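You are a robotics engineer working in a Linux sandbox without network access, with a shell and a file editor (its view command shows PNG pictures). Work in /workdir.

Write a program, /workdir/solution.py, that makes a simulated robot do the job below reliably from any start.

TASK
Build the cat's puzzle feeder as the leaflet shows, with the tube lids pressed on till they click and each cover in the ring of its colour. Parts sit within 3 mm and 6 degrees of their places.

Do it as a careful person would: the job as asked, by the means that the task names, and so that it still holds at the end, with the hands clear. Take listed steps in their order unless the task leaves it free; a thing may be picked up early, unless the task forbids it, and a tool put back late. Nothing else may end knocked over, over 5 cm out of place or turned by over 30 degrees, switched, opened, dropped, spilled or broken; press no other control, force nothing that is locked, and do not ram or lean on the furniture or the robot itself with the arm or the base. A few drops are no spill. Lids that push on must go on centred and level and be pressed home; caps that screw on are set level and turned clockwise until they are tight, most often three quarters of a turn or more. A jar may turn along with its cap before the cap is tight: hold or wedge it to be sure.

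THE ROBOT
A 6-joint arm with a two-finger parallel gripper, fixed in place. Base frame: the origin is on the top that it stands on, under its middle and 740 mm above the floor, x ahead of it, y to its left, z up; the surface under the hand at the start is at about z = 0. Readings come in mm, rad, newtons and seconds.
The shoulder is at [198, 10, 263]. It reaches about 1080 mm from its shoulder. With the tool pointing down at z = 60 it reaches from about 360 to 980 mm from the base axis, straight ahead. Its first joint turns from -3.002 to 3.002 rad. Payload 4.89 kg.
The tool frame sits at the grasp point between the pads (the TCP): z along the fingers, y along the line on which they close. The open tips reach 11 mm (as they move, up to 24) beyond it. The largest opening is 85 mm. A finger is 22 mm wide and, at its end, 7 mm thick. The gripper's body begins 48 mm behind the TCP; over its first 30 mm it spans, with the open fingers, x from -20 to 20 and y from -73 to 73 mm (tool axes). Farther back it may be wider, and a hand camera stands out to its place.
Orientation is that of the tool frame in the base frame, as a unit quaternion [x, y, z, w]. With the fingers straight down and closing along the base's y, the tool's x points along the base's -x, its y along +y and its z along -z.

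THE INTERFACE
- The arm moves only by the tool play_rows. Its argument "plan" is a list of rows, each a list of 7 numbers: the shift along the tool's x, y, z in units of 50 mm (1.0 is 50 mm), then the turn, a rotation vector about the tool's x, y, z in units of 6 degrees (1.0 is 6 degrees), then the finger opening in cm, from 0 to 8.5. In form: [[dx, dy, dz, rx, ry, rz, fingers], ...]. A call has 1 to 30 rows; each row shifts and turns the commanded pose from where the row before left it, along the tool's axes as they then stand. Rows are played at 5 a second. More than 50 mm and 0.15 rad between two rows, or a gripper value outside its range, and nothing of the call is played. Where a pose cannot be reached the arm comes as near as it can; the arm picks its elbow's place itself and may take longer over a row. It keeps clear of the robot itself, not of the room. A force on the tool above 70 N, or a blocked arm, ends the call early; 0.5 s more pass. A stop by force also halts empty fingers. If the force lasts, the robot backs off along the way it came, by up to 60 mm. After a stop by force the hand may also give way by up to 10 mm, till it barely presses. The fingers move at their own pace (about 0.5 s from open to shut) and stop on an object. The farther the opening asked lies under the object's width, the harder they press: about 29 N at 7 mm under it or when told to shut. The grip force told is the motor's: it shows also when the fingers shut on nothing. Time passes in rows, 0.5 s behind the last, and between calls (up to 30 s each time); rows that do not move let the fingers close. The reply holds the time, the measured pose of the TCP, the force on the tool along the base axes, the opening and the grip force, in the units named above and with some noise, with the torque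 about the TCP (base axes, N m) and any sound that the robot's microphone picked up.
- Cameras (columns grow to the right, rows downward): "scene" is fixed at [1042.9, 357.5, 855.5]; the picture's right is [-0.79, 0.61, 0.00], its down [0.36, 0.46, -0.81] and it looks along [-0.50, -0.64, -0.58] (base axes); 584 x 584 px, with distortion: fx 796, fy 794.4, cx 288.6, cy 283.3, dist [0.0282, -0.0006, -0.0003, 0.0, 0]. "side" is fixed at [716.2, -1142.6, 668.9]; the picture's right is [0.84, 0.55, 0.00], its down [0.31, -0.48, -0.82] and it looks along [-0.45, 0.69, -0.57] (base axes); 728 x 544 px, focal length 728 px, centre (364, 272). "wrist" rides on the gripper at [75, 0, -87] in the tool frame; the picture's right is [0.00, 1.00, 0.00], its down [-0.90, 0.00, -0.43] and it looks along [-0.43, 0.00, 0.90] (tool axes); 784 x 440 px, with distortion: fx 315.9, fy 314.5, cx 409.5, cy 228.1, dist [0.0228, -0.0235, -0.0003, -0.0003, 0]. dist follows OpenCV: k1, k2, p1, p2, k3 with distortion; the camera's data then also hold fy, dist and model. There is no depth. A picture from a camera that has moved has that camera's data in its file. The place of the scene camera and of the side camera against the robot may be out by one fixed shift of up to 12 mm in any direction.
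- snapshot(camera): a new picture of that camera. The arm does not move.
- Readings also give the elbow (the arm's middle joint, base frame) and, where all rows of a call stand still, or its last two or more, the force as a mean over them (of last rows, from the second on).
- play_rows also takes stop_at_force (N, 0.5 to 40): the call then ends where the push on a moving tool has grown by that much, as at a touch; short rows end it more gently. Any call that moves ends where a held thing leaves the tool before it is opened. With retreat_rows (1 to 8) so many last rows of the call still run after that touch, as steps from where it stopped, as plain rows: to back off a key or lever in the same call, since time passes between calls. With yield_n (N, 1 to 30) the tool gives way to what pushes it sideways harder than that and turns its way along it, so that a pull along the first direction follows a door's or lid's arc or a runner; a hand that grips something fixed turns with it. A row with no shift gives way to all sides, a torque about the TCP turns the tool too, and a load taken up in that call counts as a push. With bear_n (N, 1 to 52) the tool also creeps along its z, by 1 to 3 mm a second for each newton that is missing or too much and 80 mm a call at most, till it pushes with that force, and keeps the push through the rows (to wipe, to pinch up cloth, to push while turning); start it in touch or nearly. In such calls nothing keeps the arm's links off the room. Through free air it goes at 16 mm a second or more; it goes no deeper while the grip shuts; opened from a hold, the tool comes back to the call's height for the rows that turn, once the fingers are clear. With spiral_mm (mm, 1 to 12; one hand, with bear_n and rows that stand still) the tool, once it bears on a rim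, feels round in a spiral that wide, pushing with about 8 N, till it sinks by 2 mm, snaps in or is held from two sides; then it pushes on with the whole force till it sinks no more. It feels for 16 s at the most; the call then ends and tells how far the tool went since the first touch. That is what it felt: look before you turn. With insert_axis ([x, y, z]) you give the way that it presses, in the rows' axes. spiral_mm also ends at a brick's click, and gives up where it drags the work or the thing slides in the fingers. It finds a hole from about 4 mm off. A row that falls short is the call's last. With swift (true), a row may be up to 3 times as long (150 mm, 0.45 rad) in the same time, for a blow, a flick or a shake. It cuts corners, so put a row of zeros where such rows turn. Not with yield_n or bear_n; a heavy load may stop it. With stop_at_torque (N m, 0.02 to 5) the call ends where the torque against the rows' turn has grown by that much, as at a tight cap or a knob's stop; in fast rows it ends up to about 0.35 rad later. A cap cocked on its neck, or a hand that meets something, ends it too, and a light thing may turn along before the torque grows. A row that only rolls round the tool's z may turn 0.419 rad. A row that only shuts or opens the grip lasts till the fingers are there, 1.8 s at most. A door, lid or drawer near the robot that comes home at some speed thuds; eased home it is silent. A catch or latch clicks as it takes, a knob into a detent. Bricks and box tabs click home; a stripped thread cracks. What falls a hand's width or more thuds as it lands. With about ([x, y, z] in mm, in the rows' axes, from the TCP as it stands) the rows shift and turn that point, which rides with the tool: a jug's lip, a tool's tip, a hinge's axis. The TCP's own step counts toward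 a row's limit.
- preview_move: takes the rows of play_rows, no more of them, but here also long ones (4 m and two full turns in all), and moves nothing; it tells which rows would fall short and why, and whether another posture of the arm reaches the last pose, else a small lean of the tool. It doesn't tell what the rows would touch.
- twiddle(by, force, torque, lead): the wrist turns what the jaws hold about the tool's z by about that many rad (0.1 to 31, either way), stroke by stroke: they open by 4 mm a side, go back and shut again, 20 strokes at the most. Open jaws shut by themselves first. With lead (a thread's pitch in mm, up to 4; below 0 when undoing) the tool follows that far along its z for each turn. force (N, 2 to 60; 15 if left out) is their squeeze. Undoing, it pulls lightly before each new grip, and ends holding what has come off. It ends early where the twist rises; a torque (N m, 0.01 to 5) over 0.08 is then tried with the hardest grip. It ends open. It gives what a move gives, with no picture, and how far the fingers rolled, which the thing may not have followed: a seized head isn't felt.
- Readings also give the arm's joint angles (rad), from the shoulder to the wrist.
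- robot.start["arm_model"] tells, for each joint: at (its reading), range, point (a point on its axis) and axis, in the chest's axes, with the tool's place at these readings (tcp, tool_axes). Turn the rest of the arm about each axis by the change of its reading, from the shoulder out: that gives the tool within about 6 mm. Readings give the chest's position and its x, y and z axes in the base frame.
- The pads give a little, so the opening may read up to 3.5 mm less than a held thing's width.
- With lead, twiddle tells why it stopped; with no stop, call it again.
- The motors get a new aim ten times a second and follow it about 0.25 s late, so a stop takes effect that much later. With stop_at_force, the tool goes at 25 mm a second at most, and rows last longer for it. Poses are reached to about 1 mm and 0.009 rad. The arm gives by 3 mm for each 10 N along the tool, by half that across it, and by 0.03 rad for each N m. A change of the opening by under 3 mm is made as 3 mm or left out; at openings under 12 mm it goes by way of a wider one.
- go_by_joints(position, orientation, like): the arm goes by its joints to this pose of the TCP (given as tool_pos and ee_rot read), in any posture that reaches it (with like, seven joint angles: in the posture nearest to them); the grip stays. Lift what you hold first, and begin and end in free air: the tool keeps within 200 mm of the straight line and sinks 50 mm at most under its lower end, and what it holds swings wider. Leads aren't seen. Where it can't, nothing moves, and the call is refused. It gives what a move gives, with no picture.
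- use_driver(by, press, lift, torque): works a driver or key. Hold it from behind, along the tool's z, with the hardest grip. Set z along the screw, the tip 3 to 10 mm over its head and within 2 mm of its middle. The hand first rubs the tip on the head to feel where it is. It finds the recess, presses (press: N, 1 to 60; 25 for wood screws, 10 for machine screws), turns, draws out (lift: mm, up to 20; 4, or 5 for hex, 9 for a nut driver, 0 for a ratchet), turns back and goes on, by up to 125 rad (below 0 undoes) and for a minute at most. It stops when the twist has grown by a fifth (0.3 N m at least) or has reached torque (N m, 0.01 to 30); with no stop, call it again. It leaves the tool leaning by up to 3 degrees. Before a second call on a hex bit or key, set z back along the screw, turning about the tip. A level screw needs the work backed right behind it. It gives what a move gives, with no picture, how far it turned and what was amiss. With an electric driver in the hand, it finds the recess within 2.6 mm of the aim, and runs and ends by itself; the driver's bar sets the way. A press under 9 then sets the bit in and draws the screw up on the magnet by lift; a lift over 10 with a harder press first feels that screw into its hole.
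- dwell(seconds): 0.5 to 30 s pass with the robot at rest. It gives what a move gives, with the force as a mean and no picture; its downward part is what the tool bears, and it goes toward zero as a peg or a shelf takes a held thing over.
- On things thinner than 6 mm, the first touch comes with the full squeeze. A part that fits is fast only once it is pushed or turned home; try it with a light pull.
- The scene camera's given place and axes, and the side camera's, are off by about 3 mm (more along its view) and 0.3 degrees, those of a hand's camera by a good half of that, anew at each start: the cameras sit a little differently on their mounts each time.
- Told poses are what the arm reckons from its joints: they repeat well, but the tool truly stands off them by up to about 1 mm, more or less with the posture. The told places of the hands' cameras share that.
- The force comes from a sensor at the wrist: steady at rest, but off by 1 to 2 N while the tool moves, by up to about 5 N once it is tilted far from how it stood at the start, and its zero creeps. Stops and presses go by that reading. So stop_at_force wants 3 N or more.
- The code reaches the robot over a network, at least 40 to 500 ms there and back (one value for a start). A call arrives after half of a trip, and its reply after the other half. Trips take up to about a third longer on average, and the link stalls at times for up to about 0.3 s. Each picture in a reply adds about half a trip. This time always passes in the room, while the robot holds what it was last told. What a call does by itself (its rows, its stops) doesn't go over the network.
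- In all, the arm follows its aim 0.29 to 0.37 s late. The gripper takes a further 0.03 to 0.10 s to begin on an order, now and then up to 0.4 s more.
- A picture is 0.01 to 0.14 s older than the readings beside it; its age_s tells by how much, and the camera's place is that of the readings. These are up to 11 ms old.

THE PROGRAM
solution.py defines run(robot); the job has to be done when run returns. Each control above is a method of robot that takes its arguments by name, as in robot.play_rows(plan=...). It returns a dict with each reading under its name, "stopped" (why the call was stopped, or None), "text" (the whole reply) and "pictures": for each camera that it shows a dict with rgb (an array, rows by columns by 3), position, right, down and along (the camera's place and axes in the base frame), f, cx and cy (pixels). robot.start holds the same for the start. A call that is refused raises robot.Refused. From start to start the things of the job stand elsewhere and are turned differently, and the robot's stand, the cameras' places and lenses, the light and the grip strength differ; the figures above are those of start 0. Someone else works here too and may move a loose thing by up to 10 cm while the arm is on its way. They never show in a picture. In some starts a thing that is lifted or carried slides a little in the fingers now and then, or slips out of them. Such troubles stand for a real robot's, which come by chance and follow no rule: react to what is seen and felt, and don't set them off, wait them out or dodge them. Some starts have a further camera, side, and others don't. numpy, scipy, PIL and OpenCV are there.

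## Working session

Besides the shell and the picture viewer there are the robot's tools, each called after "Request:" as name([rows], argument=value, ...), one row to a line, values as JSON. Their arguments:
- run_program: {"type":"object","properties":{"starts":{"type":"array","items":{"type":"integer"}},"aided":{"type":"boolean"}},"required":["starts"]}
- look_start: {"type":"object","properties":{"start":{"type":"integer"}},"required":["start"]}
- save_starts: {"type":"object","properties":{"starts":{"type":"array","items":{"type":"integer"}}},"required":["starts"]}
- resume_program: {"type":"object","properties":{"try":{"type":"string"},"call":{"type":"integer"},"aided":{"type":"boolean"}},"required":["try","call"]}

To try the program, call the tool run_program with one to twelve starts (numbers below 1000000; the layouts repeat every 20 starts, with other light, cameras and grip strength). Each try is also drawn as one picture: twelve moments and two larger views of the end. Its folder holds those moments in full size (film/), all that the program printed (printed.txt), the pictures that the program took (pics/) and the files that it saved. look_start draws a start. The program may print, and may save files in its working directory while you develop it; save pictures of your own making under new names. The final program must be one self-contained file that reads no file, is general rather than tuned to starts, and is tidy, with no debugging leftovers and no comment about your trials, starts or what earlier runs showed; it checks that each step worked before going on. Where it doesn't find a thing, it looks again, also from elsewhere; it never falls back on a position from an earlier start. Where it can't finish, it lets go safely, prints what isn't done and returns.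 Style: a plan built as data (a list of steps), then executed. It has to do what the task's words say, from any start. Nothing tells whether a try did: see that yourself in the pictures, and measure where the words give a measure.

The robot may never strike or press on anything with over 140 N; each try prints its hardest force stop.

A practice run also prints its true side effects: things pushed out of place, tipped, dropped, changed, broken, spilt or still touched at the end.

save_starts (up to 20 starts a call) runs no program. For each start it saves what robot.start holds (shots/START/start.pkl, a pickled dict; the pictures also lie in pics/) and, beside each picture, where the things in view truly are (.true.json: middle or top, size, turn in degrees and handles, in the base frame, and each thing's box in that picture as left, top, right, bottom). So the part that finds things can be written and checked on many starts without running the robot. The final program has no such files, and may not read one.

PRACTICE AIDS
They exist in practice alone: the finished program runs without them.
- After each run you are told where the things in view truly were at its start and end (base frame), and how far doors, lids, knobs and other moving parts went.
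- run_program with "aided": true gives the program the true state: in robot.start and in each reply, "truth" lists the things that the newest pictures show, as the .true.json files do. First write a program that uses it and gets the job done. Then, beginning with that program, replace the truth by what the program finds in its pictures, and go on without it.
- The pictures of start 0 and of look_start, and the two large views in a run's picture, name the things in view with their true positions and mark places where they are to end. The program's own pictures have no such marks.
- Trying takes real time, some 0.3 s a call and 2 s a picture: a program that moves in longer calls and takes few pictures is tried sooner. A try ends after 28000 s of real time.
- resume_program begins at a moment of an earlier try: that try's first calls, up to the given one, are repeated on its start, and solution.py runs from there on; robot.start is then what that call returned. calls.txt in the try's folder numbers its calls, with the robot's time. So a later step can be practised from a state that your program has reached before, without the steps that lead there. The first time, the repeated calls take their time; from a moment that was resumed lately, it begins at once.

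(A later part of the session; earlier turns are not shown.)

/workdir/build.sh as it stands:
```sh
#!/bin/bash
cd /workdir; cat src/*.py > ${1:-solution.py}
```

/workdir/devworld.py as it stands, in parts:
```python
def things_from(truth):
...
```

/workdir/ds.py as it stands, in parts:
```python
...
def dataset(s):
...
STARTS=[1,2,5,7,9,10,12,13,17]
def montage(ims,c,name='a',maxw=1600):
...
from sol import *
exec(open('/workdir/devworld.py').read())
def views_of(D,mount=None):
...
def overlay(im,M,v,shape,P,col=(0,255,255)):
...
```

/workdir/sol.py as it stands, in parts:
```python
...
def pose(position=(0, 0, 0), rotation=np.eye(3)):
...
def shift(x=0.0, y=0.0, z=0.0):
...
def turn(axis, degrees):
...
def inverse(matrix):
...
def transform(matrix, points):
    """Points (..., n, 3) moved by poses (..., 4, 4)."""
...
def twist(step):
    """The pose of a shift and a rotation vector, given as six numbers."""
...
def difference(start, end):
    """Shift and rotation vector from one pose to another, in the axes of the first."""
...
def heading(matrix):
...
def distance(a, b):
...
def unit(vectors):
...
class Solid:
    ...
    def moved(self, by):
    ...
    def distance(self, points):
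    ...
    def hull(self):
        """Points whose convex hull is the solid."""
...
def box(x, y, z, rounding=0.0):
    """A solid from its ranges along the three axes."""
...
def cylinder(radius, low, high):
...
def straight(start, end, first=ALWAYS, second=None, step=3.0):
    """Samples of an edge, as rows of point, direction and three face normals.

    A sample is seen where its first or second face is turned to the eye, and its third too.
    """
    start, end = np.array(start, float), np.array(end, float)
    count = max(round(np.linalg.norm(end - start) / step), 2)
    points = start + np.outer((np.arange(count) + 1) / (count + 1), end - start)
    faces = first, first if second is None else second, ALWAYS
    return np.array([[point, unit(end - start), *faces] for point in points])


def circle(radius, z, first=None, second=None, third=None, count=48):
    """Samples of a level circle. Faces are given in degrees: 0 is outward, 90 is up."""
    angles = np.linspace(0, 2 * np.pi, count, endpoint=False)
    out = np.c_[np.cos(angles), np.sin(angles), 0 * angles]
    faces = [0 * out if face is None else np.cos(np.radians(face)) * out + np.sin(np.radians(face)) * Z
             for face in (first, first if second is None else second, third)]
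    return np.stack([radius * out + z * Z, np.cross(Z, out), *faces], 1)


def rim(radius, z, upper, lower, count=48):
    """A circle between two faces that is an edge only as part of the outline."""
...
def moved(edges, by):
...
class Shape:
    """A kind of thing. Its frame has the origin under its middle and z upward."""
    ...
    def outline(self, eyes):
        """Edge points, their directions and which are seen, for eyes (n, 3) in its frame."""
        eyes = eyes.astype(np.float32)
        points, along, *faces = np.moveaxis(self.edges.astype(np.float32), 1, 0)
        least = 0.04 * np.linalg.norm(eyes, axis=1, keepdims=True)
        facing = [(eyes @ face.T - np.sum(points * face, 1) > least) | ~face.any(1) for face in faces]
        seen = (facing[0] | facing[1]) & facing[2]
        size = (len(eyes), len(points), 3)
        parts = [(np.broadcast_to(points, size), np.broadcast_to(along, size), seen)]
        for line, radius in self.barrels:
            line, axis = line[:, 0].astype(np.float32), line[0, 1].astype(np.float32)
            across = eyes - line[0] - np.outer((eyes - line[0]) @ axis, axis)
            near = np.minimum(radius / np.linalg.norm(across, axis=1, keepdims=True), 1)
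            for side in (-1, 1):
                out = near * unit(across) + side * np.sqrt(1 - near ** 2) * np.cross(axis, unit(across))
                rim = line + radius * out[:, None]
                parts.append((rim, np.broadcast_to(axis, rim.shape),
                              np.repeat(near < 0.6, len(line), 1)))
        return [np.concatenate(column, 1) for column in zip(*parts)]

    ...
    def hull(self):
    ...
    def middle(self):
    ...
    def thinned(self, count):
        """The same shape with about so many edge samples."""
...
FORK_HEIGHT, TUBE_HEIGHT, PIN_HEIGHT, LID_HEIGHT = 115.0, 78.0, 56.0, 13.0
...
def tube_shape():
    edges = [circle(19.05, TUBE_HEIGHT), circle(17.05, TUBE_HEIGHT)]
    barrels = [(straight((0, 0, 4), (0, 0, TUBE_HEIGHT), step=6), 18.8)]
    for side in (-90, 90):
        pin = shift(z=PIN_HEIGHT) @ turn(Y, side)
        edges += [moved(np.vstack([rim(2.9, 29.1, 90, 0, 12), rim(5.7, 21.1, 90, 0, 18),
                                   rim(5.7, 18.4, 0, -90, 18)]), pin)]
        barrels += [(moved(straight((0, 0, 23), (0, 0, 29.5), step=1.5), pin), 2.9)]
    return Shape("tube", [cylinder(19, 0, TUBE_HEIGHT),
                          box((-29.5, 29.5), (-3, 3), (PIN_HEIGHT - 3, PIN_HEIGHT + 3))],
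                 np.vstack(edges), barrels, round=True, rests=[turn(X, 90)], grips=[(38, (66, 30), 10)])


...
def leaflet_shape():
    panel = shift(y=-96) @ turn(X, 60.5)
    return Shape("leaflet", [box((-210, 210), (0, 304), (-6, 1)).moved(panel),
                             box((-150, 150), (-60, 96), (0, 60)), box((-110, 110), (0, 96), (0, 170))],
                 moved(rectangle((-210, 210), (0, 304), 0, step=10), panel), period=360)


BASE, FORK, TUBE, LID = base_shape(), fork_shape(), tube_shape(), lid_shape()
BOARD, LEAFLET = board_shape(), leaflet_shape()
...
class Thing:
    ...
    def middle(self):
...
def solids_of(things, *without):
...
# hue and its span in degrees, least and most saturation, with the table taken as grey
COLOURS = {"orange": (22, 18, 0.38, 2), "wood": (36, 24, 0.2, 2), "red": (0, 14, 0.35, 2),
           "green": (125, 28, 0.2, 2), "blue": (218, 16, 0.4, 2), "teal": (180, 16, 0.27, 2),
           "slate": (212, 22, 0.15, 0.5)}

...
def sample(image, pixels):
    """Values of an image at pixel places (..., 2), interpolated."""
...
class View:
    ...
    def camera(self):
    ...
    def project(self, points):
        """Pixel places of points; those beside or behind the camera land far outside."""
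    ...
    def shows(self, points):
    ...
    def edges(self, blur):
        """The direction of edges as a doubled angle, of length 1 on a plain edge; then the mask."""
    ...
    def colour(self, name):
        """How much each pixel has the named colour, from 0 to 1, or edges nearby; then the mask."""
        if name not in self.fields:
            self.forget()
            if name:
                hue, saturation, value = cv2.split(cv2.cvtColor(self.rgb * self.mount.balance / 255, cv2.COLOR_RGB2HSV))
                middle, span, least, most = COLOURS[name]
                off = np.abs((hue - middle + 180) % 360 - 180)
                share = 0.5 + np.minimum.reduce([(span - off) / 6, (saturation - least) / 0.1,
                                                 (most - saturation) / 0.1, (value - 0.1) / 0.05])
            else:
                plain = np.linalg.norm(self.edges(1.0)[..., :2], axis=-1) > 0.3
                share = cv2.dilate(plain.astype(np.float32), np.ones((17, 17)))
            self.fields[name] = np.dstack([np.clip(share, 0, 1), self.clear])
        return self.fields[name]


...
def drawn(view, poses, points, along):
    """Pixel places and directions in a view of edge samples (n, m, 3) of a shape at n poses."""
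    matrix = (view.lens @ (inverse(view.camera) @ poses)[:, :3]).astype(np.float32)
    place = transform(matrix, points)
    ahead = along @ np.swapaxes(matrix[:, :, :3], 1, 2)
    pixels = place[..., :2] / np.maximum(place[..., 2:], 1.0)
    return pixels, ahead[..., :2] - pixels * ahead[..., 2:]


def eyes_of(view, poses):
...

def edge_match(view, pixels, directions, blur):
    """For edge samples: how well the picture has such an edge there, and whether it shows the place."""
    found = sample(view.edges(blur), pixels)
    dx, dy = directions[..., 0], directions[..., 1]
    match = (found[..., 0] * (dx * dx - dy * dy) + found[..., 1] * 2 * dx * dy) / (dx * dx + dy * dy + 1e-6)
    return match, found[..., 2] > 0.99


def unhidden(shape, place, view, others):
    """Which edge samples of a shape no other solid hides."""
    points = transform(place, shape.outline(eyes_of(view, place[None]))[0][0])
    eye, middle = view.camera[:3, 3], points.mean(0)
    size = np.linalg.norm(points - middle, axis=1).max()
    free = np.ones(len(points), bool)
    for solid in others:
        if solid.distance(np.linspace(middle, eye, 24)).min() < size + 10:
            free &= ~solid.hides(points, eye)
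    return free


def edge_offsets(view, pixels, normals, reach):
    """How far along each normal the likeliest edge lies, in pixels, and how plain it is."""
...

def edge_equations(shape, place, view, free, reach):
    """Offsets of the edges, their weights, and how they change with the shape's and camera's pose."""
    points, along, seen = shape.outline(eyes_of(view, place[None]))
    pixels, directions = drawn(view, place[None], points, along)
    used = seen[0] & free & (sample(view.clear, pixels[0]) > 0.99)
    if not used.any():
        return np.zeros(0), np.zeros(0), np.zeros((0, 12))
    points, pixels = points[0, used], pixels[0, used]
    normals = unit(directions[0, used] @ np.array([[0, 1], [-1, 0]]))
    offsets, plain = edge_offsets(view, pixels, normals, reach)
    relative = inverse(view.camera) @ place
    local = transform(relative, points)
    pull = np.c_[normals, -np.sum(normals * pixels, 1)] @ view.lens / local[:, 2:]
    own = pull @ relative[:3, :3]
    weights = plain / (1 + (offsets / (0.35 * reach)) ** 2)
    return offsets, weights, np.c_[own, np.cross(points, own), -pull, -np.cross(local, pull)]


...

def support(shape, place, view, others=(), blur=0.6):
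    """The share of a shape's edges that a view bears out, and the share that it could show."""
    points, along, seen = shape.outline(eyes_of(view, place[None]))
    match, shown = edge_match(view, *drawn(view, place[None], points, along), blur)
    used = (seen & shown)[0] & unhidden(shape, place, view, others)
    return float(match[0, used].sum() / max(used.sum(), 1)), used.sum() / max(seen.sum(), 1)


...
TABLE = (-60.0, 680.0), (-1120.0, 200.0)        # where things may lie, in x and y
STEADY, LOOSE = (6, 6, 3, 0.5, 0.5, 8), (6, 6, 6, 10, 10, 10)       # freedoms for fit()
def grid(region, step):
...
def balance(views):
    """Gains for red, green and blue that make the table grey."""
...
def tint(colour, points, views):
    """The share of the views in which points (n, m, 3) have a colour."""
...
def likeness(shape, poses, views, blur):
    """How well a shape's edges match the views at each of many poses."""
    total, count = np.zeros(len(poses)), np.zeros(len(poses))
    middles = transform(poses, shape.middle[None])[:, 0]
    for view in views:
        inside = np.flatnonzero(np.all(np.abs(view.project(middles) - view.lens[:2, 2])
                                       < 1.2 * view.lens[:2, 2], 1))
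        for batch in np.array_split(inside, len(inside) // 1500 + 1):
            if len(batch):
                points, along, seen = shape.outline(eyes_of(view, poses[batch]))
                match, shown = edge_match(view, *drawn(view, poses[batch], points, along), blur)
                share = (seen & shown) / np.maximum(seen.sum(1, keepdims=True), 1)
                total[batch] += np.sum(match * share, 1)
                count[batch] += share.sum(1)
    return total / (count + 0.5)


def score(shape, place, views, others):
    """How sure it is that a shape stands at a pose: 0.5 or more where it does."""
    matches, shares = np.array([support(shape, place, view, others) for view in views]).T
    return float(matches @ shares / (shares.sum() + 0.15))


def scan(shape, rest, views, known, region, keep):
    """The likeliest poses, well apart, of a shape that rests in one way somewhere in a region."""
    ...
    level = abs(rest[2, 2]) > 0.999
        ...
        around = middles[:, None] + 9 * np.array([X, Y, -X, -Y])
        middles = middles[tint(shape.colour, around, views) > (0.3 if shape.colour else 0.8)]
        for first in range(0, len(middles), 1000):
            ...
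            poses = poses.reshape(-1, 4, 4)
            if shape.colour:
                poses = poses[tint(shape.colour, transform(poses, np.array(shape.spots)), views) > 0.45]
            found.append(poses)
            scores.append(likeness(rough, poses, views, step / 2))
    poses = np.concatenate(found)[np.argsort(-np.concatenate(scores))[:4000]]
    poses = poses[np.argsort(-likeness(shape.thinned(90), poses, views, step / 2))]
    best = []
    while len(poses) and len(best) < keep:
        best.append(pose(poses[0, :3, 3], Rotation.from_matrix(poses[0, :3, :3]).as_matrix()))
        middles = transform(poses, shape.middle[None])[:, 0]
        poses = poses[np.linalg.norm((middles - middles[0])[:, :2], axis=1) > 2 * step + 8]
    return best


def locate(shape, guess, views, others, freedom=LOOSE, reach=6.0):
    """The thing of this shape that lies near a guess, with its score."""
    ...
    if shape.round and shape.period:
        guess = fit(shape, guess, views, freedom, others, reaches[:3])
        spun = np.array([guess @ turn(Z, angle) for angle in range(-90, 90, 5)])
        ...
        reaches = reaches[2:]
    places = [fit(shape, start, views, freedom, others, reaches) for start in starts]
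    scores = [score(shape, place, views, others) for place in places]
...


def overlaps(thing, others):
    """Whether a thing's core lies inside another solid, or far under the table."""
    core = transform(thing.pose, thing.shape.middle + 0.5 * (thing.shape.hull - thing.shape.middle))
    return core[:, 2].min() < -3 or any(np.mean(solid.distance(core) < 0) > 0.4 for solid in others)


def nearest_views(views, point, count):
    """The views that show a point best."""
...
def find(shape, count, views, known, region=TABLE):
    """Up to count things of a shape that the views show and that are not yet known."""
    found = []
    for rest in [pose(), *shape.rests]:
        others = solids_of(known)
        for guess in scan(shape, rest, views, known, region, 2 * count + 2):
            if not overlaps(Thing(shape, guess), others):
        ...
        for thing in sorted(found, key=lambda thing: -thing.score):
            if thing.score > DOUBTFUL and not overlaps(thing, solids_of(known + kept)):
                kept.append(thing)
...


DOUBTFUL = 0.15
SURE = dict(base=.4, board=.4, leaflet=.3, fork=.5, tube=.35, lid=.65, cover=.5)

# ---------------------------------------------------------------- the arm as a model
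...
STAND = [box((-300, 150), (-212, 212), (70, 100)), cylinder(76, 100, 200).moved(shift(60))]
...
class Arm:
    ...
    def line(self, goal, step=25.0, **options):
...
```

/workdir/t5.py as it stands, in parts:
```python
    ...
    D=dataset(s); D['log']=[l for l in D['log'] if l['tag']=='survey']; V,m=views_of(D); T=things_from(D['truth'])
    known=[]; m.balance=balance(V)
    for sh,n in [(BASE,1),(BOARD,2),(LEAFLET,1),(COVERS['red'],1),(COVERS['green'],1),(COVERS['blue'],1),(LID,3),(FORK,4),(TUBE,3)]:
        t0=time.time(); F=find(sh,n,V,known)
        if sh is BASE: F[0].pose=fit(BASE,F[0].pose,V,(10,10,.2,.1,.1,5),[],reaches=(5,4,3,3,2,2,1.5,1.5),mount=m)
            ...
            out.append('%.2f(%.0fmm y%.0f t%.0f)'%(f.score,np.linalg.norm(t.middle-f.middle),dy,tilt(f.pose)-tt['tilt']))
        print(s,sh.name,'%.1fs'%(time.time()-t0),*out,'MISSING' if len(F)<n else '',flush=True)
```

View /workdir/tmp/a.png

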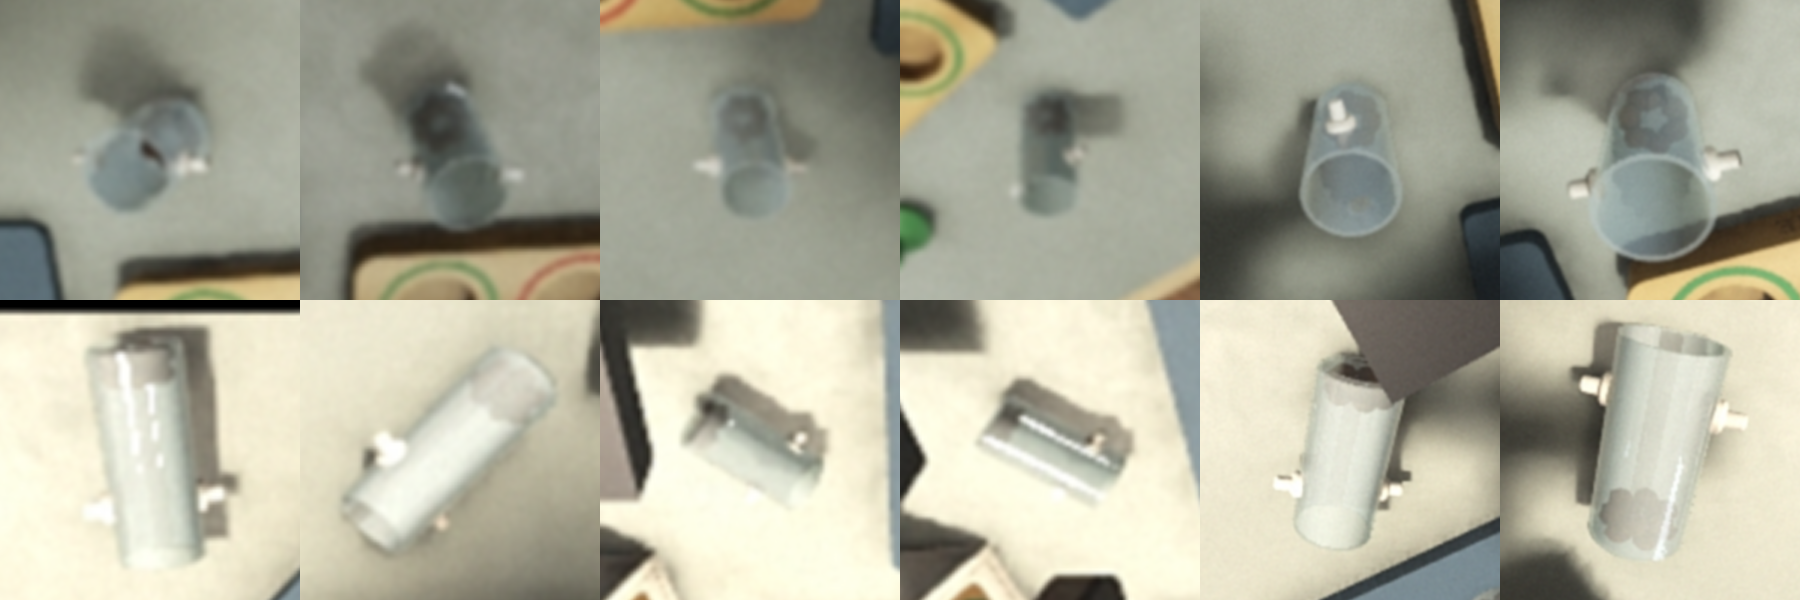

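```bash
cd /workdir && cat > t6.py <<'EOF'
from ds import *
for s in STARTS:
    D=dataset(s); D['log']=[l for l in D['log'] if l['tag']=='survey']; V,m=views_of(D); T=things_from(D['truth'])
    m.balance=balance(V); out=[]
    def stat(pts):
        c=np.vstack([sample(v.rgb*m.balance,v.project(pts))[v.shows(pts)] for v in V])
        b=(c[:,2]-c[:,0])/(c.max(1)+1); return '%.2f %.2f %.2f'%tuple(np.percentile(b,[15,50,85]))
    for t in T:
        if t.shape is TUBE and t.pose[2,3]!=6:
            out.append('tube z%d '%t.pose[2,3]+stat(transform(t.pose,np.array([[x,y,z] for x in (-8,8) for y in (-8,8) for z in (35,50,65.)]))))
    out.append('table '+stat(np.array([[x,y,0.] for x in (520,560,600) for y in range(-1000,0,50)])))
    L=[t for t in T if t.shape is LEAFLET][0]
    out.append('leaf '+stat(transform(L.pose@shift(y=-96)@turn(X,60.5),np.array([[x,y,0.] for x in range(-190,200,30) for y in range(20,300,30)]))))
    print(s,' | '.join(out))
EOF
python3 t6.py
```

```text
1 tube z0 0.05 0.08 0.10 | tube z0 0.02 0.09 0.14 | table -0.01 -0.00 0.01 | leaf -0.38 -0.05 -0.00
2 tube z0 -0.02 0.04 0.08 | table -0.02 -0.00 0.01 | leaf -0.47 -0.06 0.01
5 table -0.03 -0.00 0.01 | leaf -0.45 -0.06 -0.00
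7 tube z0 0.05 0.09 0.11 | tube z0 -0.01 0.11 0.17 | table -0.02 -0.00 0.02 | leaf -0.45 -0.08 -0.01
9 tube z0 0.04 0.08 0.12 | tube z0 -0.03 0.08 0.14 | table -0.07 -0.00 0.01 | leaf -0.45 -0.04 -0.00
10 tube z0 -0.03 0.04 0.07 | table -0.02 -0.00 0.01 | leaf -0.49 -0.07 -0.01
12 tube z0 0.01 0.06 0.09 | table -0.01 0.00 0.01 | leaf -0.49 -0.07 -0.02
13 tube z0 0.04 0.09 0.16 | table -0.02 -0.00 0.02 | leaf -0.49 -0.04 0.02
17 tube z18 0.06 0.09 0.10 | table -0.01 0.00 0.04 | leaf -0.45 -0.02 0.09
```

```bash
cd /workdir && python3 - <<'EOF'
s=open('/workdir/src/30_view.py').read()
s=s.replace('"slate": (212, 22, 0.15, 0.5)}','"slate": (212, 22, 0.15, 0.5), "glass": (195, 45, 0.04, 0.5)}')
s=s.replace('(saturation - least) / 0.1,','(saturation / least - 1) * 2,')
s=s.replace('"wood": (36, 24, 0.2, 2)','"wood": (40, 28, 0.2, 2)')
open('/workdir/src/30_view.py','w').write(s)
s=open('/workdir/src/20_shapes.py').read()
s=s.replace('as rows of point, direction and three face normals','as rows of point, stretch of the edge and three face normals')
s=s.replace('[[point, unit(end - start), *faces]','[[point, (end - start) / count, *faces]')
s=s.replace('np.cross(Z, out), *faces], 1)','np.cross(Z, out) * 2 * np.pi * radius / count, *faces], 1)')
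s=s.replace('''            line, axis = line[:, 0].astype(np.float32), line[0, 1].astype(np.float32)
''','''            line, stretch = line[:, 0].astype(np.float32), line[0, 1].astype(np.float32)
            axis = unit(stretch)
''').replace('np.broadcast_to(axis, rim.shape)','np.broadcast_to(stretch, side_line.shape)').replace('rim = line + radius','side_line = line + radius').replace('parts.append((rim,','parts.append((side_line,')
s=s.replace('''    edges = [circle(19.05, TUBE_HEIGHT), circle(17.05, TUBE_HEIGHT)]
''','''    edges = [circle(19.05, TUBE_HEIGHT, 90, 0), circle(17.05, TUBE_HEIGHT, 90), rim(18.3, 1.5, 0, -90, 30)]
''').replace("(0, 0, TUBE_HEIGHT), step=6), 18.8)","(0, 0, TUBE_HEIGHT), step=4), 18.8)")
s=s.replace('''barrels, round=True, rests=[turn(X, 90)], grips''','''barrels, colour="glass",
                 spots=[(x, y, z) for x, y in ((-8, -8), (8, 8), (8, -8)) for z in (30, 48, 66)],
                 round=True, rests=[turn(X, 90)], grips''')
s=s.replace('''panel), period=360)''','''panel), period=360,
                 spots=[(panel @ shift(x, y))[:3, 3] for x in (-160, -50, 50, 160) for y in (50, 150, 250)])''')
open('/workdir/src/20_shapes.py','w').write(s)
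s=open('/workdir/src/40_fit.py').read()
s=s.replace('''    pixels = place[..., :2] / np.maximum(place[..., 2:], 1.0)
    return pixels, ahead[..., :2] - pixels * ahead[..., 2:]
''','''    depth = np.maximum(place[..., 2:], 1.0)
    pixels = place[..., :2] / depth
    return pixels, (ahead[..., :2] - pixels * ahead[..., 2:]) / depth
''').replace("Pixel places and directions in a view","Pixel places and stretches in a view")
a=s.index('def edge_match'); b=s.index('def unhidden')
s=s[:a]+'''def edge_match(shape, poses, view, blur):
    """For each pose and edge sample: how well the view has that edge, its share of the whole
    outline, and whether the view shows its place."""
    points, along, seen = shape.outline(eyes_of(view, poses))
    pixels, stretches = drawn(view, poses, points, along)
    found = sample(view.edges(blur), pixels)
    dx, dy = stretches[..., 0], stretches[..., 1]
    square = dx * dx + dy * dy + 1e-6
    match = (found[..., 0] * (dx * dx - dy * dy) + found[..., 1] * 2 * dx * dy) / square
    lengths = np.sqrt(square) * seen
    return match, lengths / np.maximum(lengths.sum(1, keepdims=True), 1e-3) * (found[..., 2] > 0.99)


'''+s[b:]
s=s.replace("its share of the whole\n    outline, and whether the view shows its place.","and its share of the\n    whole outline, which is zero where the view does not show its place.")
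s=s.replace("pixels, directions = drawn(view, place[None], points, along)\n    used","pixels, stretches = drawn(view, place[None], points, along)\n    used")
s=s.replace("    points, pixels = points[0, used], pixels[0, used]\n    normals = unit(directions[0, used] @","    points, pixels, stretches = points[0, used], pixels[0, used], stretches[0, used]\n    normals = unit(stretches @")
s=s.replace("weights = plain / (1 +","weights = np.minimum(np.linalg.norm(stretches, axis=1) / 3, 1.5) * plain / (1 +")
a=s.index('    points, along, seen = shape.outline(eyes_of(view, place[None]))\n    match')
s=s[:a]+'''    match, share = edge_match(shape, place[None], view, blur)
    share = share[0] * unhidden(shape, place, view, others)
    return float(match[0] @ share / max(share.sum(), 1e-3)), float(share.sum())
'''
open('/workdir/src/40_fit.py','w').write(s)
s=open('/workdir/src/45_find.py').read()
s=s.replace('''                points, along, seen = shape.outline(eyes_of(view, poses[batch]))
                match, shown = edge_match(view, *drawn(view, poses[batch], points, along), blur)
                share = (seen & shown) / np.maximum(seen.sum(1, keepdims=True), 1)
''','''                match, share = edge_match(shape, poses[batch], view, blur)
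''')
s=s.replace('''(0.3 if shape.colour else 0.8)]''','0.3]')
s=s.replace('''            if shape.colour:
                poses = poses[tint(shape.colour, transform(poses, np.array(shape.spots)), views) > 0.45]
            found.append(poses)
''','''            poses = poses[tint(shape.colour, transform(poses, np.array(shape.spots)), views) > 0.5]
            found.append(poses)
''')
s=s.replace("others = solids_of(known)\n","others = solids_of(known) + STAND\n")
s=s.replace("not overlaps(thing, solids_of(known + kept))","not overlaps(thing, others + solids_of(kept))")
s=s.replace('''    return float(matches @ shares / (shares.sum() + 0.15))''','''    coloured = tint(shape.colour, transform(place[None], np.array(shape.spots)), views)[0]
    return float(matches @ shares / (shares.sum() + 0.15) * min(0.4 + coloured, 1))''')
s=s.replace("tube=.35, lid=.65","tube=.3, lid=.6")
open('/workdir/src/45_find.py','w').write(s)
s=open('/workdir/t5.py').read()
s=s.replace("F=find(sh,n,V,known)","F=find(sh,n,V,known); X2=find(sh,1,V,known+F) if len(sys.argv)>2 and sh in (TUBE,) else []").replace("'MISSING' if","['next %.2f %s'%(x.score,x.middle) for x in X2],'MISSING' if")
open('/workdir/t5.py','w').write(s)
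EOF
./build.sh sol.py; export OMP_NUM_THREADS=1 OPENBLAS_NUM_THREADS=1; (python3 t5.py 1 2 5 7 > tmp/o1 &  python3 t5.py 9 10 12 13 17 > tmp/o2; wait); cat tmp/o1 tmp/o2 | grep  -E "tube|leaf|MISS"; cat tmp/o1 tmp/o2 | grep -vE "tube|leaf" | grep -E "[0-9][0-9]mm"
```

```text
1 leaflet 10.4s 0.70(3mm y-0 t0) [] 
1 tube 24.9s 0.52(3mm y-1 t2) 0.43(3mm y-1 t3) 0.42(4mm y0 t1) ['next 0.35 [  81.   -354.22   11.5 ]'] 
2 leaflet 10.2s 0.65(5mm y-0 t0) [] 
2 tube 25.7s 0.45(1mm y-1 t3) 0.44(1mm y-1 t2) 0.42(1mm y-52 t1) ['next 0.25 [375.07  22.33  10.04]'] 
5 leaflet 10.3s 0.50(420mm y3 t0) [] 
5 tube 27.9s 0.54(3mm y-0 t2) 0.53(4mm y-1 t2) 0.49(3mm y-1 t1) ['next 0.33 [223.47 156.14  19.22]'] 
7 leaflet 11.3s 0.55(5mm y-1 t0) [] 
7 tube 33.3s 0.45(2mm y0 t2) 0.43(1mm y68 t2) 0.37(1mm y-57 t2) ['next 0.34 [372.89  60.55   8.89]'] 
9 leaflet 10.7s 0.72(4mm y-0 t0) [] 
9 tube 23.7s 0.53(1mm y-2 t1) 0.52(2mm y-0 t1) 0.46(2mm y-1 t0) ['next 0.27 [311.52  68.18  17.87]'] 
10 leaflet 10.1s 0.58(6mm y-0 t1) [] 
10 tube 25.2s 0.51(2mm y-1 t2) 0.48(2mm y-0 t2) 0.37(2mm y40 t1) ['next 0.35 [370.81  61.22  14.57]'] 
12 leaflet 10.4s 0.57(6mm y1 t1) [] 
12 tube 27.2s 0.54(2mm y-0 t1) 0.52(2mm y-82 t2) 0.51(2mm y0 t2) ['next 0.41 [379.6  101.44  14.66]'] 
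13 leaflet 11.9s 0.57(6mm y1 t1) [] 
13 tube 31.7s 0.45(2mm y-0 t0) 0.44(2mm y-0 t1) 0.44(3mm y-63 t1) ['next 0.33 [375.79 100.28  14.16]'] 
17 leaflet 13.0s 0.63(3mm y-0 t0) [] 
17 tube 75.0s 0.50(3mm y-1 t2) 0.48(3mm y-1 t3) 0.38(4mm y0 t-1) ['next 0.30 [376.22  52.51  16.98]'] 
```

```bash
cd /workdir && cat > t8.py <<'EOF'
from ds import *
D=dataset(5); D['log']=[l for l in D['log'] if l['tag']=='survey']; V,m=views_of(D); T=things_from(D['truth']); m.balance=balance(V)
L=[t for t in T if t.shape is LEAFLET][0]
f=locate(LEAFLET,L.pose,nearest_views(V,L.middle,6),[],STEADY); print(L.pose[:3,3],f.score,difference(L.pose,f.pose))
G=scan(LEAFLET,pose(),V,[],TABLE,4)
for g in G: print(g[:3,3],heading(g),likeness(LEAFLET,g[None],V,6))
print(likeness(LEAFLET,L.pose[None],V,6),tint('',transform(L.pose[None],np.array(LEAFLET.spots)),V))
M=np.array([[1.,0,0],[0,1,0]])
montage([overlay(overlay(v.rgb,M,v,LEAFLET,L.pose),M,v,LEAFLET,G[0],(255,0,255)) for v in V],3,maxw=1500)
EOF
python3 t8.py
```

```text
[  41. -488.    0.] 0.6634177991109099 [-0.64  0.14  0.87 -0.    0.   -0.01]
[  35.57 -495.96    2.95] 84.79673889085582 [0.29]
[  11.58 -471.89    2.95] 75.87076735789806 [0.25]
[  47.57 -459.93    2.95] 80.33375176469245 [0.22]
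[ 71.56 -63.99   2.95] 89.2597266931498 [0.21]
[0.29] [1.]
```

View /workdir/tmp/a.png

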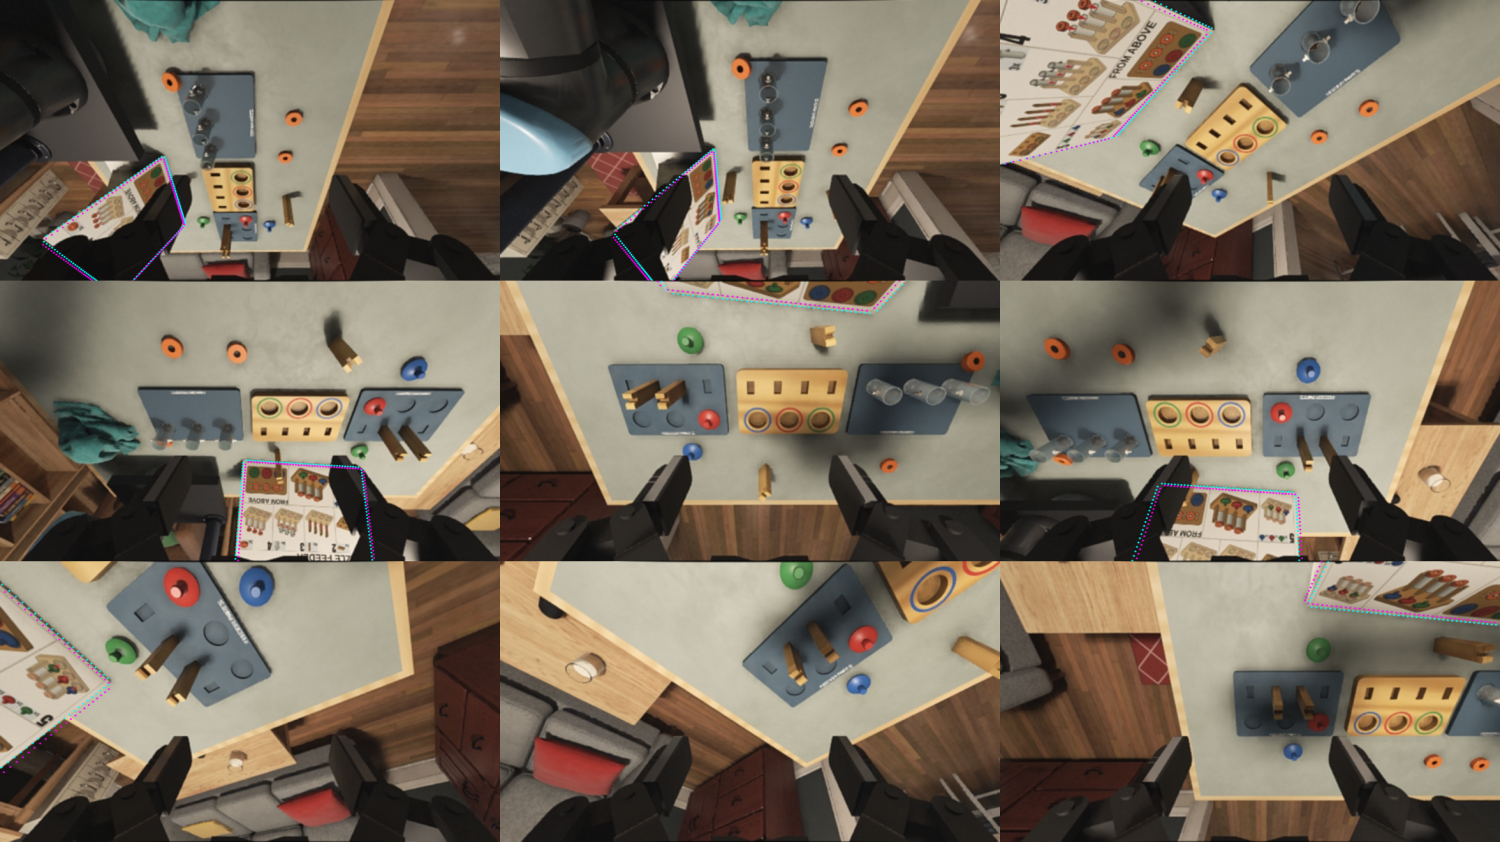

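```bash
cd /workdir && python3 - <<'EOF'
s=open('/workdir/src/20_shapes.py').read()
s=s.replace("box((-210, 210), (0, 304), (-6, 1)).moved(panel)","box((-210, 210), (3, 304), (-5, 1)).moved(panel)")
open('/workdir/src/20_shapes.py','w').write(s)
s=open('/workdir/src/45_find.py').read()
s=s.replace('''        best.append(pose(poses[0, :3, 3], Rotation.from_matrix(poses[0, :3, :3]).as_matrix()))
        middles = transform(poses, shape.middle[None])[:, 0]
''','''        middles = transform(poses, shape.middle[None])[:, 0]
        rough = pose(poses[0, :3, 3] - middles[0], Rotation.from_matrix(poses[0, :3, :3]).as_matrix())
        near = nudges @ rough
        near[:, :3, 3] += middles[0]
        best.append(near[np.argmax(likeness(shape.thinned(120), near, views, max(step / 5, 1.0)))])
''')
s=s.replace('''    best = []
    while''','''    finer = np.linspace(-1, 1, 7) * step
    nudges = np.array([shift(x, y) @ turn(Z, np.degrees(spin / radius))
                       for x in finer for y in finer for spin in (finer if len(yaws) > 1 else [0])])
    best = []
    while''')
s=s.replace('''    core = transform(thing.pose, thing.shape.middle + 0.5 * (thing.shape.hull - thing.shape.middle))
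    return core[:, 2].min() < -3 or any(np.mean(solid.distance(core) < 0) > 0.4 for solid in others)''',
'''    body = thing.solids[0].hull()
    core = np.vstack([body.mean(0) + size * (body - body.mean(0)) for size in (0.15, 0.3, 0.45, 0.6)])
    inside = np.any([core[:, 2] < -2] + [solid.distance(core) < 0 for solid in others], 0)
    return inside.mean() > 0.25''')
s=s.replace('''

DOUBTFUL =''','''

def find_cloth(views):
    """The heap of cloth as upright columns, each as high as all views show cloth."""
    cells = grid(TABLE, 10)
    levels = [tint("teal", (cells + z * Z)[:, None], views) > 0.6 for z in range(5, 160, 10)]
    heights = 10.0 * np.argmin(np.vstack([levels, np.zeros(len(cells), bool)]), 0)
    solids = []
    for top in np.unique(heights[heights > 0])[::-2]:
        shape = np.unique(cells[:, 1]).size, -1
        _, patches = cv2.connectedComponents((heights >= top - 10).astype(np.uint8).reshape(shape) & (heights > 0).reshape(shape))
        for patch in np.flatnonzero(np.bincount(patches.ravel())[1:] >= 8) + 1:
            spread = cells[patches.ravel() == patch, :2].astype(np.float32)
            (x, y), (length, width), yaw = cv2.minAreaRect(spread)
            solids.append(box((-length / 2 - 5, length / 2 + 5), (-width / 2 - 5, width / 2 + 5), (0, top),
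                              0.4 * min(length, width)).moved(shift(x, y) @ turn(Z, yaw)))
    return [Thing(Shape("cloth", solids, np.zeros((0, 5, 3))), pose())] if solids else []


DOUBTFUL =''')
open('/workdir/src/45_find.py','w').write(s)
s=open('/workdir/src/20_shapes.py').read()
s=s.replace('''Shape("tube", [cylinder(19, 0, TUBE_HEIGHT),''','''Shape("tube", [cylinder(19, 0, TUBE_HEIGHT),''')
open('/workdir/src/20_shapes.py','w').write(s)
s=open('/workdir/t5.py').read()
s=s.replace("known=[]; m.balance=balance(V)","m.balance=balance(V); known=find_cloth(V); print(s,'cloth',[(x.pose[:2,3].round(),np.round(x.half)) for x in known[0].solids])")
open('/workdir/t5.py','w').write(s)
s=open('/workdir/devworld.py').read().replace('(0,4,3)','(0,5,3)'); open('/workdir/devworld.py','w').write(s)
EOF
./build.sh sol.py; cat > t8.py <<'EOF'
from ds import *
ims=[]
for s in (2,5,17):
    D=dataset(s); D['log']=[l for l in D['log'] if l['tag']=='survey']; V,m=views_of(D); m.balance=balance(V)
    C=find_cloth(V)[0]; print([(x.pose[:2,3].round(),np.round(x.half)) for x in C.solids])
    for v in (V[0],V[3],V[4]):
        im=np.clip(v.rgb,0,255).astype(np.uint8).copy()
        for x in C.solids: cv2.polylines(im,[cv2.convexHull(v.project(x.hull()).astype(np.int32))],True,(255,0,255),1)
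        ims.append(im)
montage(ims,3,maxw=1500)
EOF
python3 t8.py
```

```text
[(array([307., -13.]), array([27., 32., 80.])), (array([305., -20.]), array([44., 37., 70.])), (array([306., -28.]), array([54., 45., 60.])), (array([305., -15.]), array([80., 70., 50.])), (array([309.,  -9.]), array([94., 73., 40.])), (array([303., -12.]), array([101.,  77.,  30.])), (array([290., -10.]), array([105.,  95.,  20.])), (array([285.,   0.]), array([115., 110.,  10.]))]
[(array([315.,  80.]), array([15., 30., 70.])), (array([305.,  75.]), array([20., 40., 60.])), (array([300.,  70.]), array([25., 45., 50.])), (array([305.,  70.]), array([60., 25., 40.])), (array([293.,  67.]), array([33., 70., 30.])), (array([268.,  75.]), array([47., 89., 20.])), (array([257.,  84.]), array([52., 97., 10.]))]
[(array([315.,  35.]), array([40., 40., 80.])), (array([310.,  25.]), array([44., 44., 70.])), (array([310.,  25.]), array([50., 65., 60.])), (array([305.,  25.]), array([60., 70., 50.])), (array([298.,  37.]), array([86., 69., 40.])), (array([300.,  20.]), array([75., 95., 30.])), (array([279.,  28.]), array([ 90., 104.,  20.])), (array([259.,  36.]), array([102., 127.,  10.]))]
```

View /workdir/tmp/a.png

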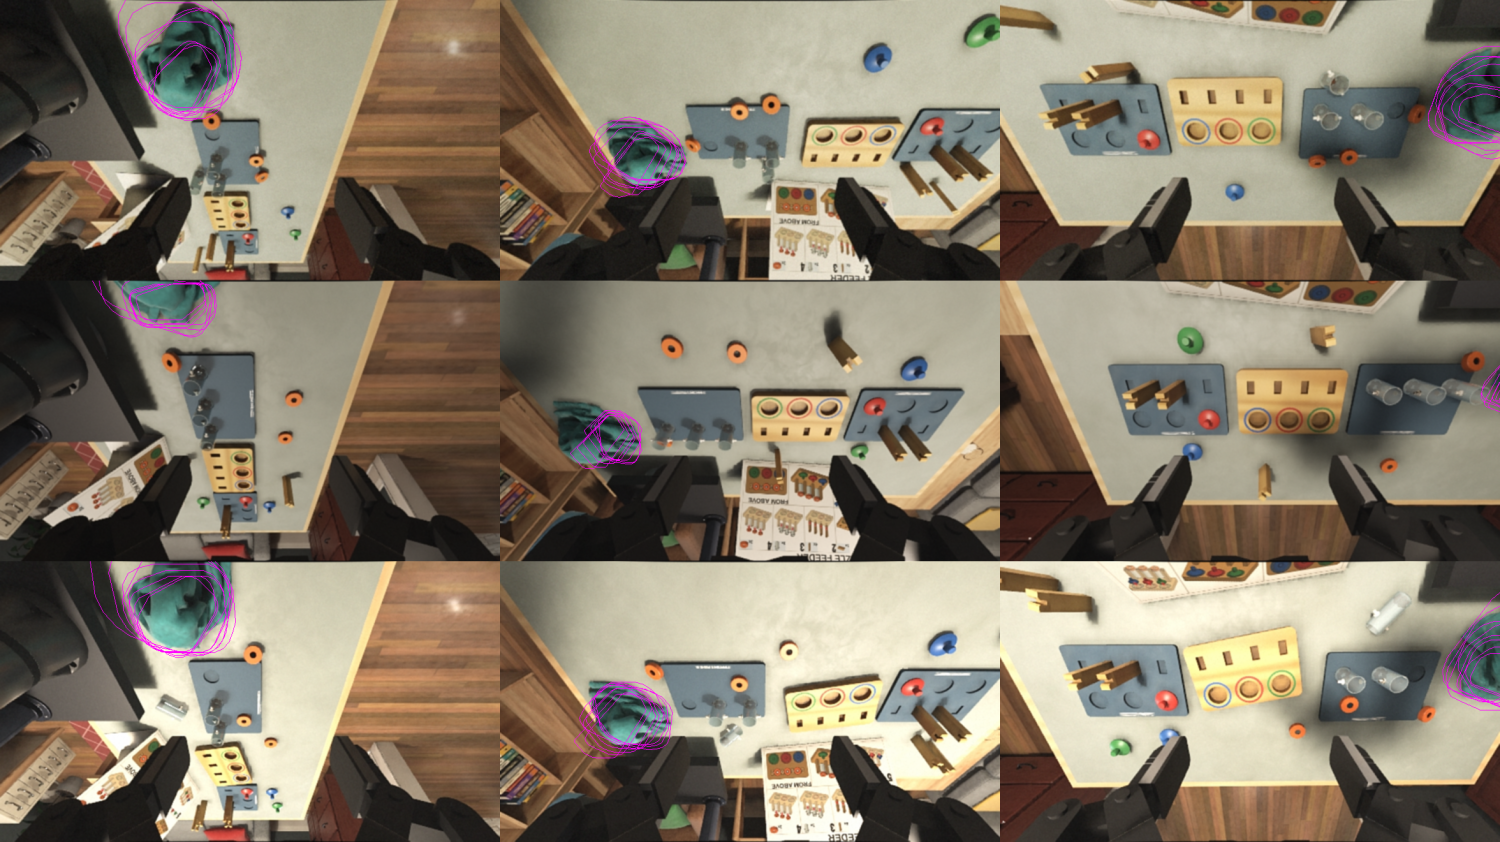

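```bash
cd /workdir && python3 - <<'EOF'
s=open('/workdir/src/45_find.py').read()
a=s.index('def find_cloth'); b=s.index('DOUBTFUL =')
s=s[:a]+'''def find_cloth(views):
    """The heap of cloth, as a stack of slabs within which all views show cloth."""
    cells, solids = grid(TABLE, 10), []
    for low in (5, 40, 75, 110):
        cloth = tint("teal", (cells + low * Z)[:, None], views) > 0.55
        _, patches = cv2.connectedComponents(cloth.astype(np.uint8).reshape(len(set(cells[:, 1])), -1))
        sizes = np.bincount(patches.ravel())[1:]
        if sizes.max(initial=0) < 12:
            break
        heap = cells[patches.ravel() == np.argmax(sizes) + 1, :2]
        (x, y), (length, width), yaw = cv2.minAreaRect(heap.astype(np.float32))
        slab = box((-length / 2, length / 2), (-width / 2, width / 2), (0, low + 30), 0.35 * min(length, width))
        solids.append(slab.moved(shift(x, y) @ turn(Z, yaw)))
    return [Thing(Shape("cloth", solids, np.zeros(0)), pose())] if solids else []


'''+s[b:]
s=s.replace("def locate(shape, guess, views, others, freedom=LOOSE, reach=6.0):","def locate(shape, guess, views, others, freedom=LOOSE, reach=6.0, pivot=None):")
s=s.replace("fit(shape, guess, views, freedom, others, reaches[:3])","fit(shape, guess, views, freedom, others, reaches[:3], pivot)")
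s=s.replace("fit(shape, start, views, freedom, others, reaches) for","fit(shape, start, views, freedom, others, reaches, pivot) for")
open('/workdir/src/45_find.py','w').write(s)
s=open('/workdir/src/40_fit.py').read()
a=s.index('def edge_equations'); b=s.index('def support')
s=s[:a]+'''def edge_equations(shape, place, pivot, view, free, reach):
    """Offsets of the edges, their weights, and how they change as the pivot or the camera moves."""
    points, along, seen = shape.outline(eyes_of(view, place[None]))
    pixels, stretches = drawn(view, place[None], points, along)
    used = seen[0] & free & (sample(view.clear, pixels[0]) > 0.99)
    if not used.any():
        return np.zeros(0), np.zeros(0), np.zeros((0, 12))
    points, pixels, stretches = transform(place, points[0, used]), pixels[0, used], stretches[0, used]
    normals = unit(stretches @ np.array([[0, 1], [-1, 0]]))
    offsets, plain = edge_offsets(view, pixels, normals, reach)
    weights = np.minimum(np.linalg.norm(stretches, axis=1) / 3, 1.5) * plain / (1 + (offsets / (0.35 * reach)) ** 2)
    local = transform(inverse(view.camera), points)
    pull = np.c_[normals, -np.sum(normals * pixels, 1)] @ view.lens / local[:, 2:]
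    own = pull @ view.camera[:3, :3].T @ pivot[:3, :3]
    return offsets, weights, np.c_[own, np.cross(transform(inverse(pivot), points), own),
                                   -pull, -np.cross(local, pull)]


def fit(shape, start, views, freedom, others, reaches, pivot=None, mount=None):
    """The pose near start at which a shape's edges lie on those of the views.

    freedom tells how far it may move: mm along the pivot's axes, then degrees about them. The
    pivot is an upright frame at its middle unless given. Edges are sought as many pixels
    away as each of the reaches. With a mount, the camera's seat on the hand is fitted too.
    """
    first = pivot = pose(transform(start, shape.middle[None])[0]) if pivot is None else pivot
    riding = inverse(pivot) @ start
    count = 12 if mount else 6
    stiffness = np.r_[freedom[:3], np.radians(freedom[3:]), 1.5, 1.5, 3.0, [0.004] * 3][:count] ** -2
    free = [unhidden(shape, start, view, others) for view in views]
    for reach in reaches:
        offsets, weights, slopes = (np.concatenate(column) for column in zip(
            *[edge_equations(shape, pivot @ riding, pivot, view, mask, reach) for view, mask in zip(views, free)]))
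        weighted = slopes[:, :count].T * weights / (0.8 * reach) ** 2
        gone = np.r_[difference(first, pivot), difference(pose(), mount.error) if mount else []]
        step = np.linalg.solve(weighted @ slopes[:, :count] + np.diag(stiffness),
                               weighted @ offsets - gone * stiffness)
        pivot = pivot @ twist(step[:6])
        if mount:
            mount.error = mount.error @ twist(step[6:])
    return pivot @ riding


'''+s[b:]
open('/workdir/src/40_fit.py','w').write(s)
EOF
./build.sh sol.py; ls runs/ runs/007_start0 | head -90 | tr '\n' ' '; ls runs/007_start0/pics | head -5; cat runs/007_start0/pics/$(ls runs/007_start0/pics | grep wrist.json | head -1) | head -c 600; head -5 runs/007_start0/calls.txt | cut -c1-250
```

```text
runs/: 002_start17 004_start0 005_start0 006_start0 007_start0 008_start17 009_start1 009_start10 009_start12 009_start13 009_start2 009_start5 009_start7 009_start9  runs/007_start0: 00_held.pkl 01_held.pkl 02_held.pkl 03_held.pkl 04_forks.pkl 05_held.pkl 06_tubehover.pkl 07_tubein.pkl 08_tubeafter.pkl 09_held.pkl 10_tubehover.pkl 11_tubein.pkl 12_tubeafter.pkl 13_held.pkl 14_tubehover.pkl 15_tubein.pkl 16_tubeafter.pkl 17_held.pkl 18_lidhover.pkl 19_lidtouch.pkl 20_lidin.pkl 21_lidafter.pkl 22_held.pkl 23_lidhover.pkl 24_lidtouch.pkl 25_lidin.pkl 26_lidafter.pkl 27_held.pkl 28_coverhover.pkl 29_coverafter.pkl 30_held.pkl 31_coverhover.pkl 32_coverafter.pkl 33_front.pkl 34_top.pkl calls.txt film film.png pics printed.txt solution.py 000_scene.json
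000_scene.png
000_side.json
000_side.png
000_wrist.json
{"position": [150.8, -449.3, 396.2], "right": [0.0001, 1.0, 0.0007], "down": [0.9025, -0.0005, 0.4307], "along": [0.4307, 0.0007, -0.9025], "f": 315.9, "cx": 409.5, "cy": 228.1, "fy": 314.5, "dist": [0.0228, -0.0235, -0.0003, -0.0003, 0], "model": "radial", "age_s": 0.02}1 1.2 s play_rows
2 3.8 s play_rows
3 5.4 s play_rows
4 6.7 s play_rows
5 8.1 s play_rows
```

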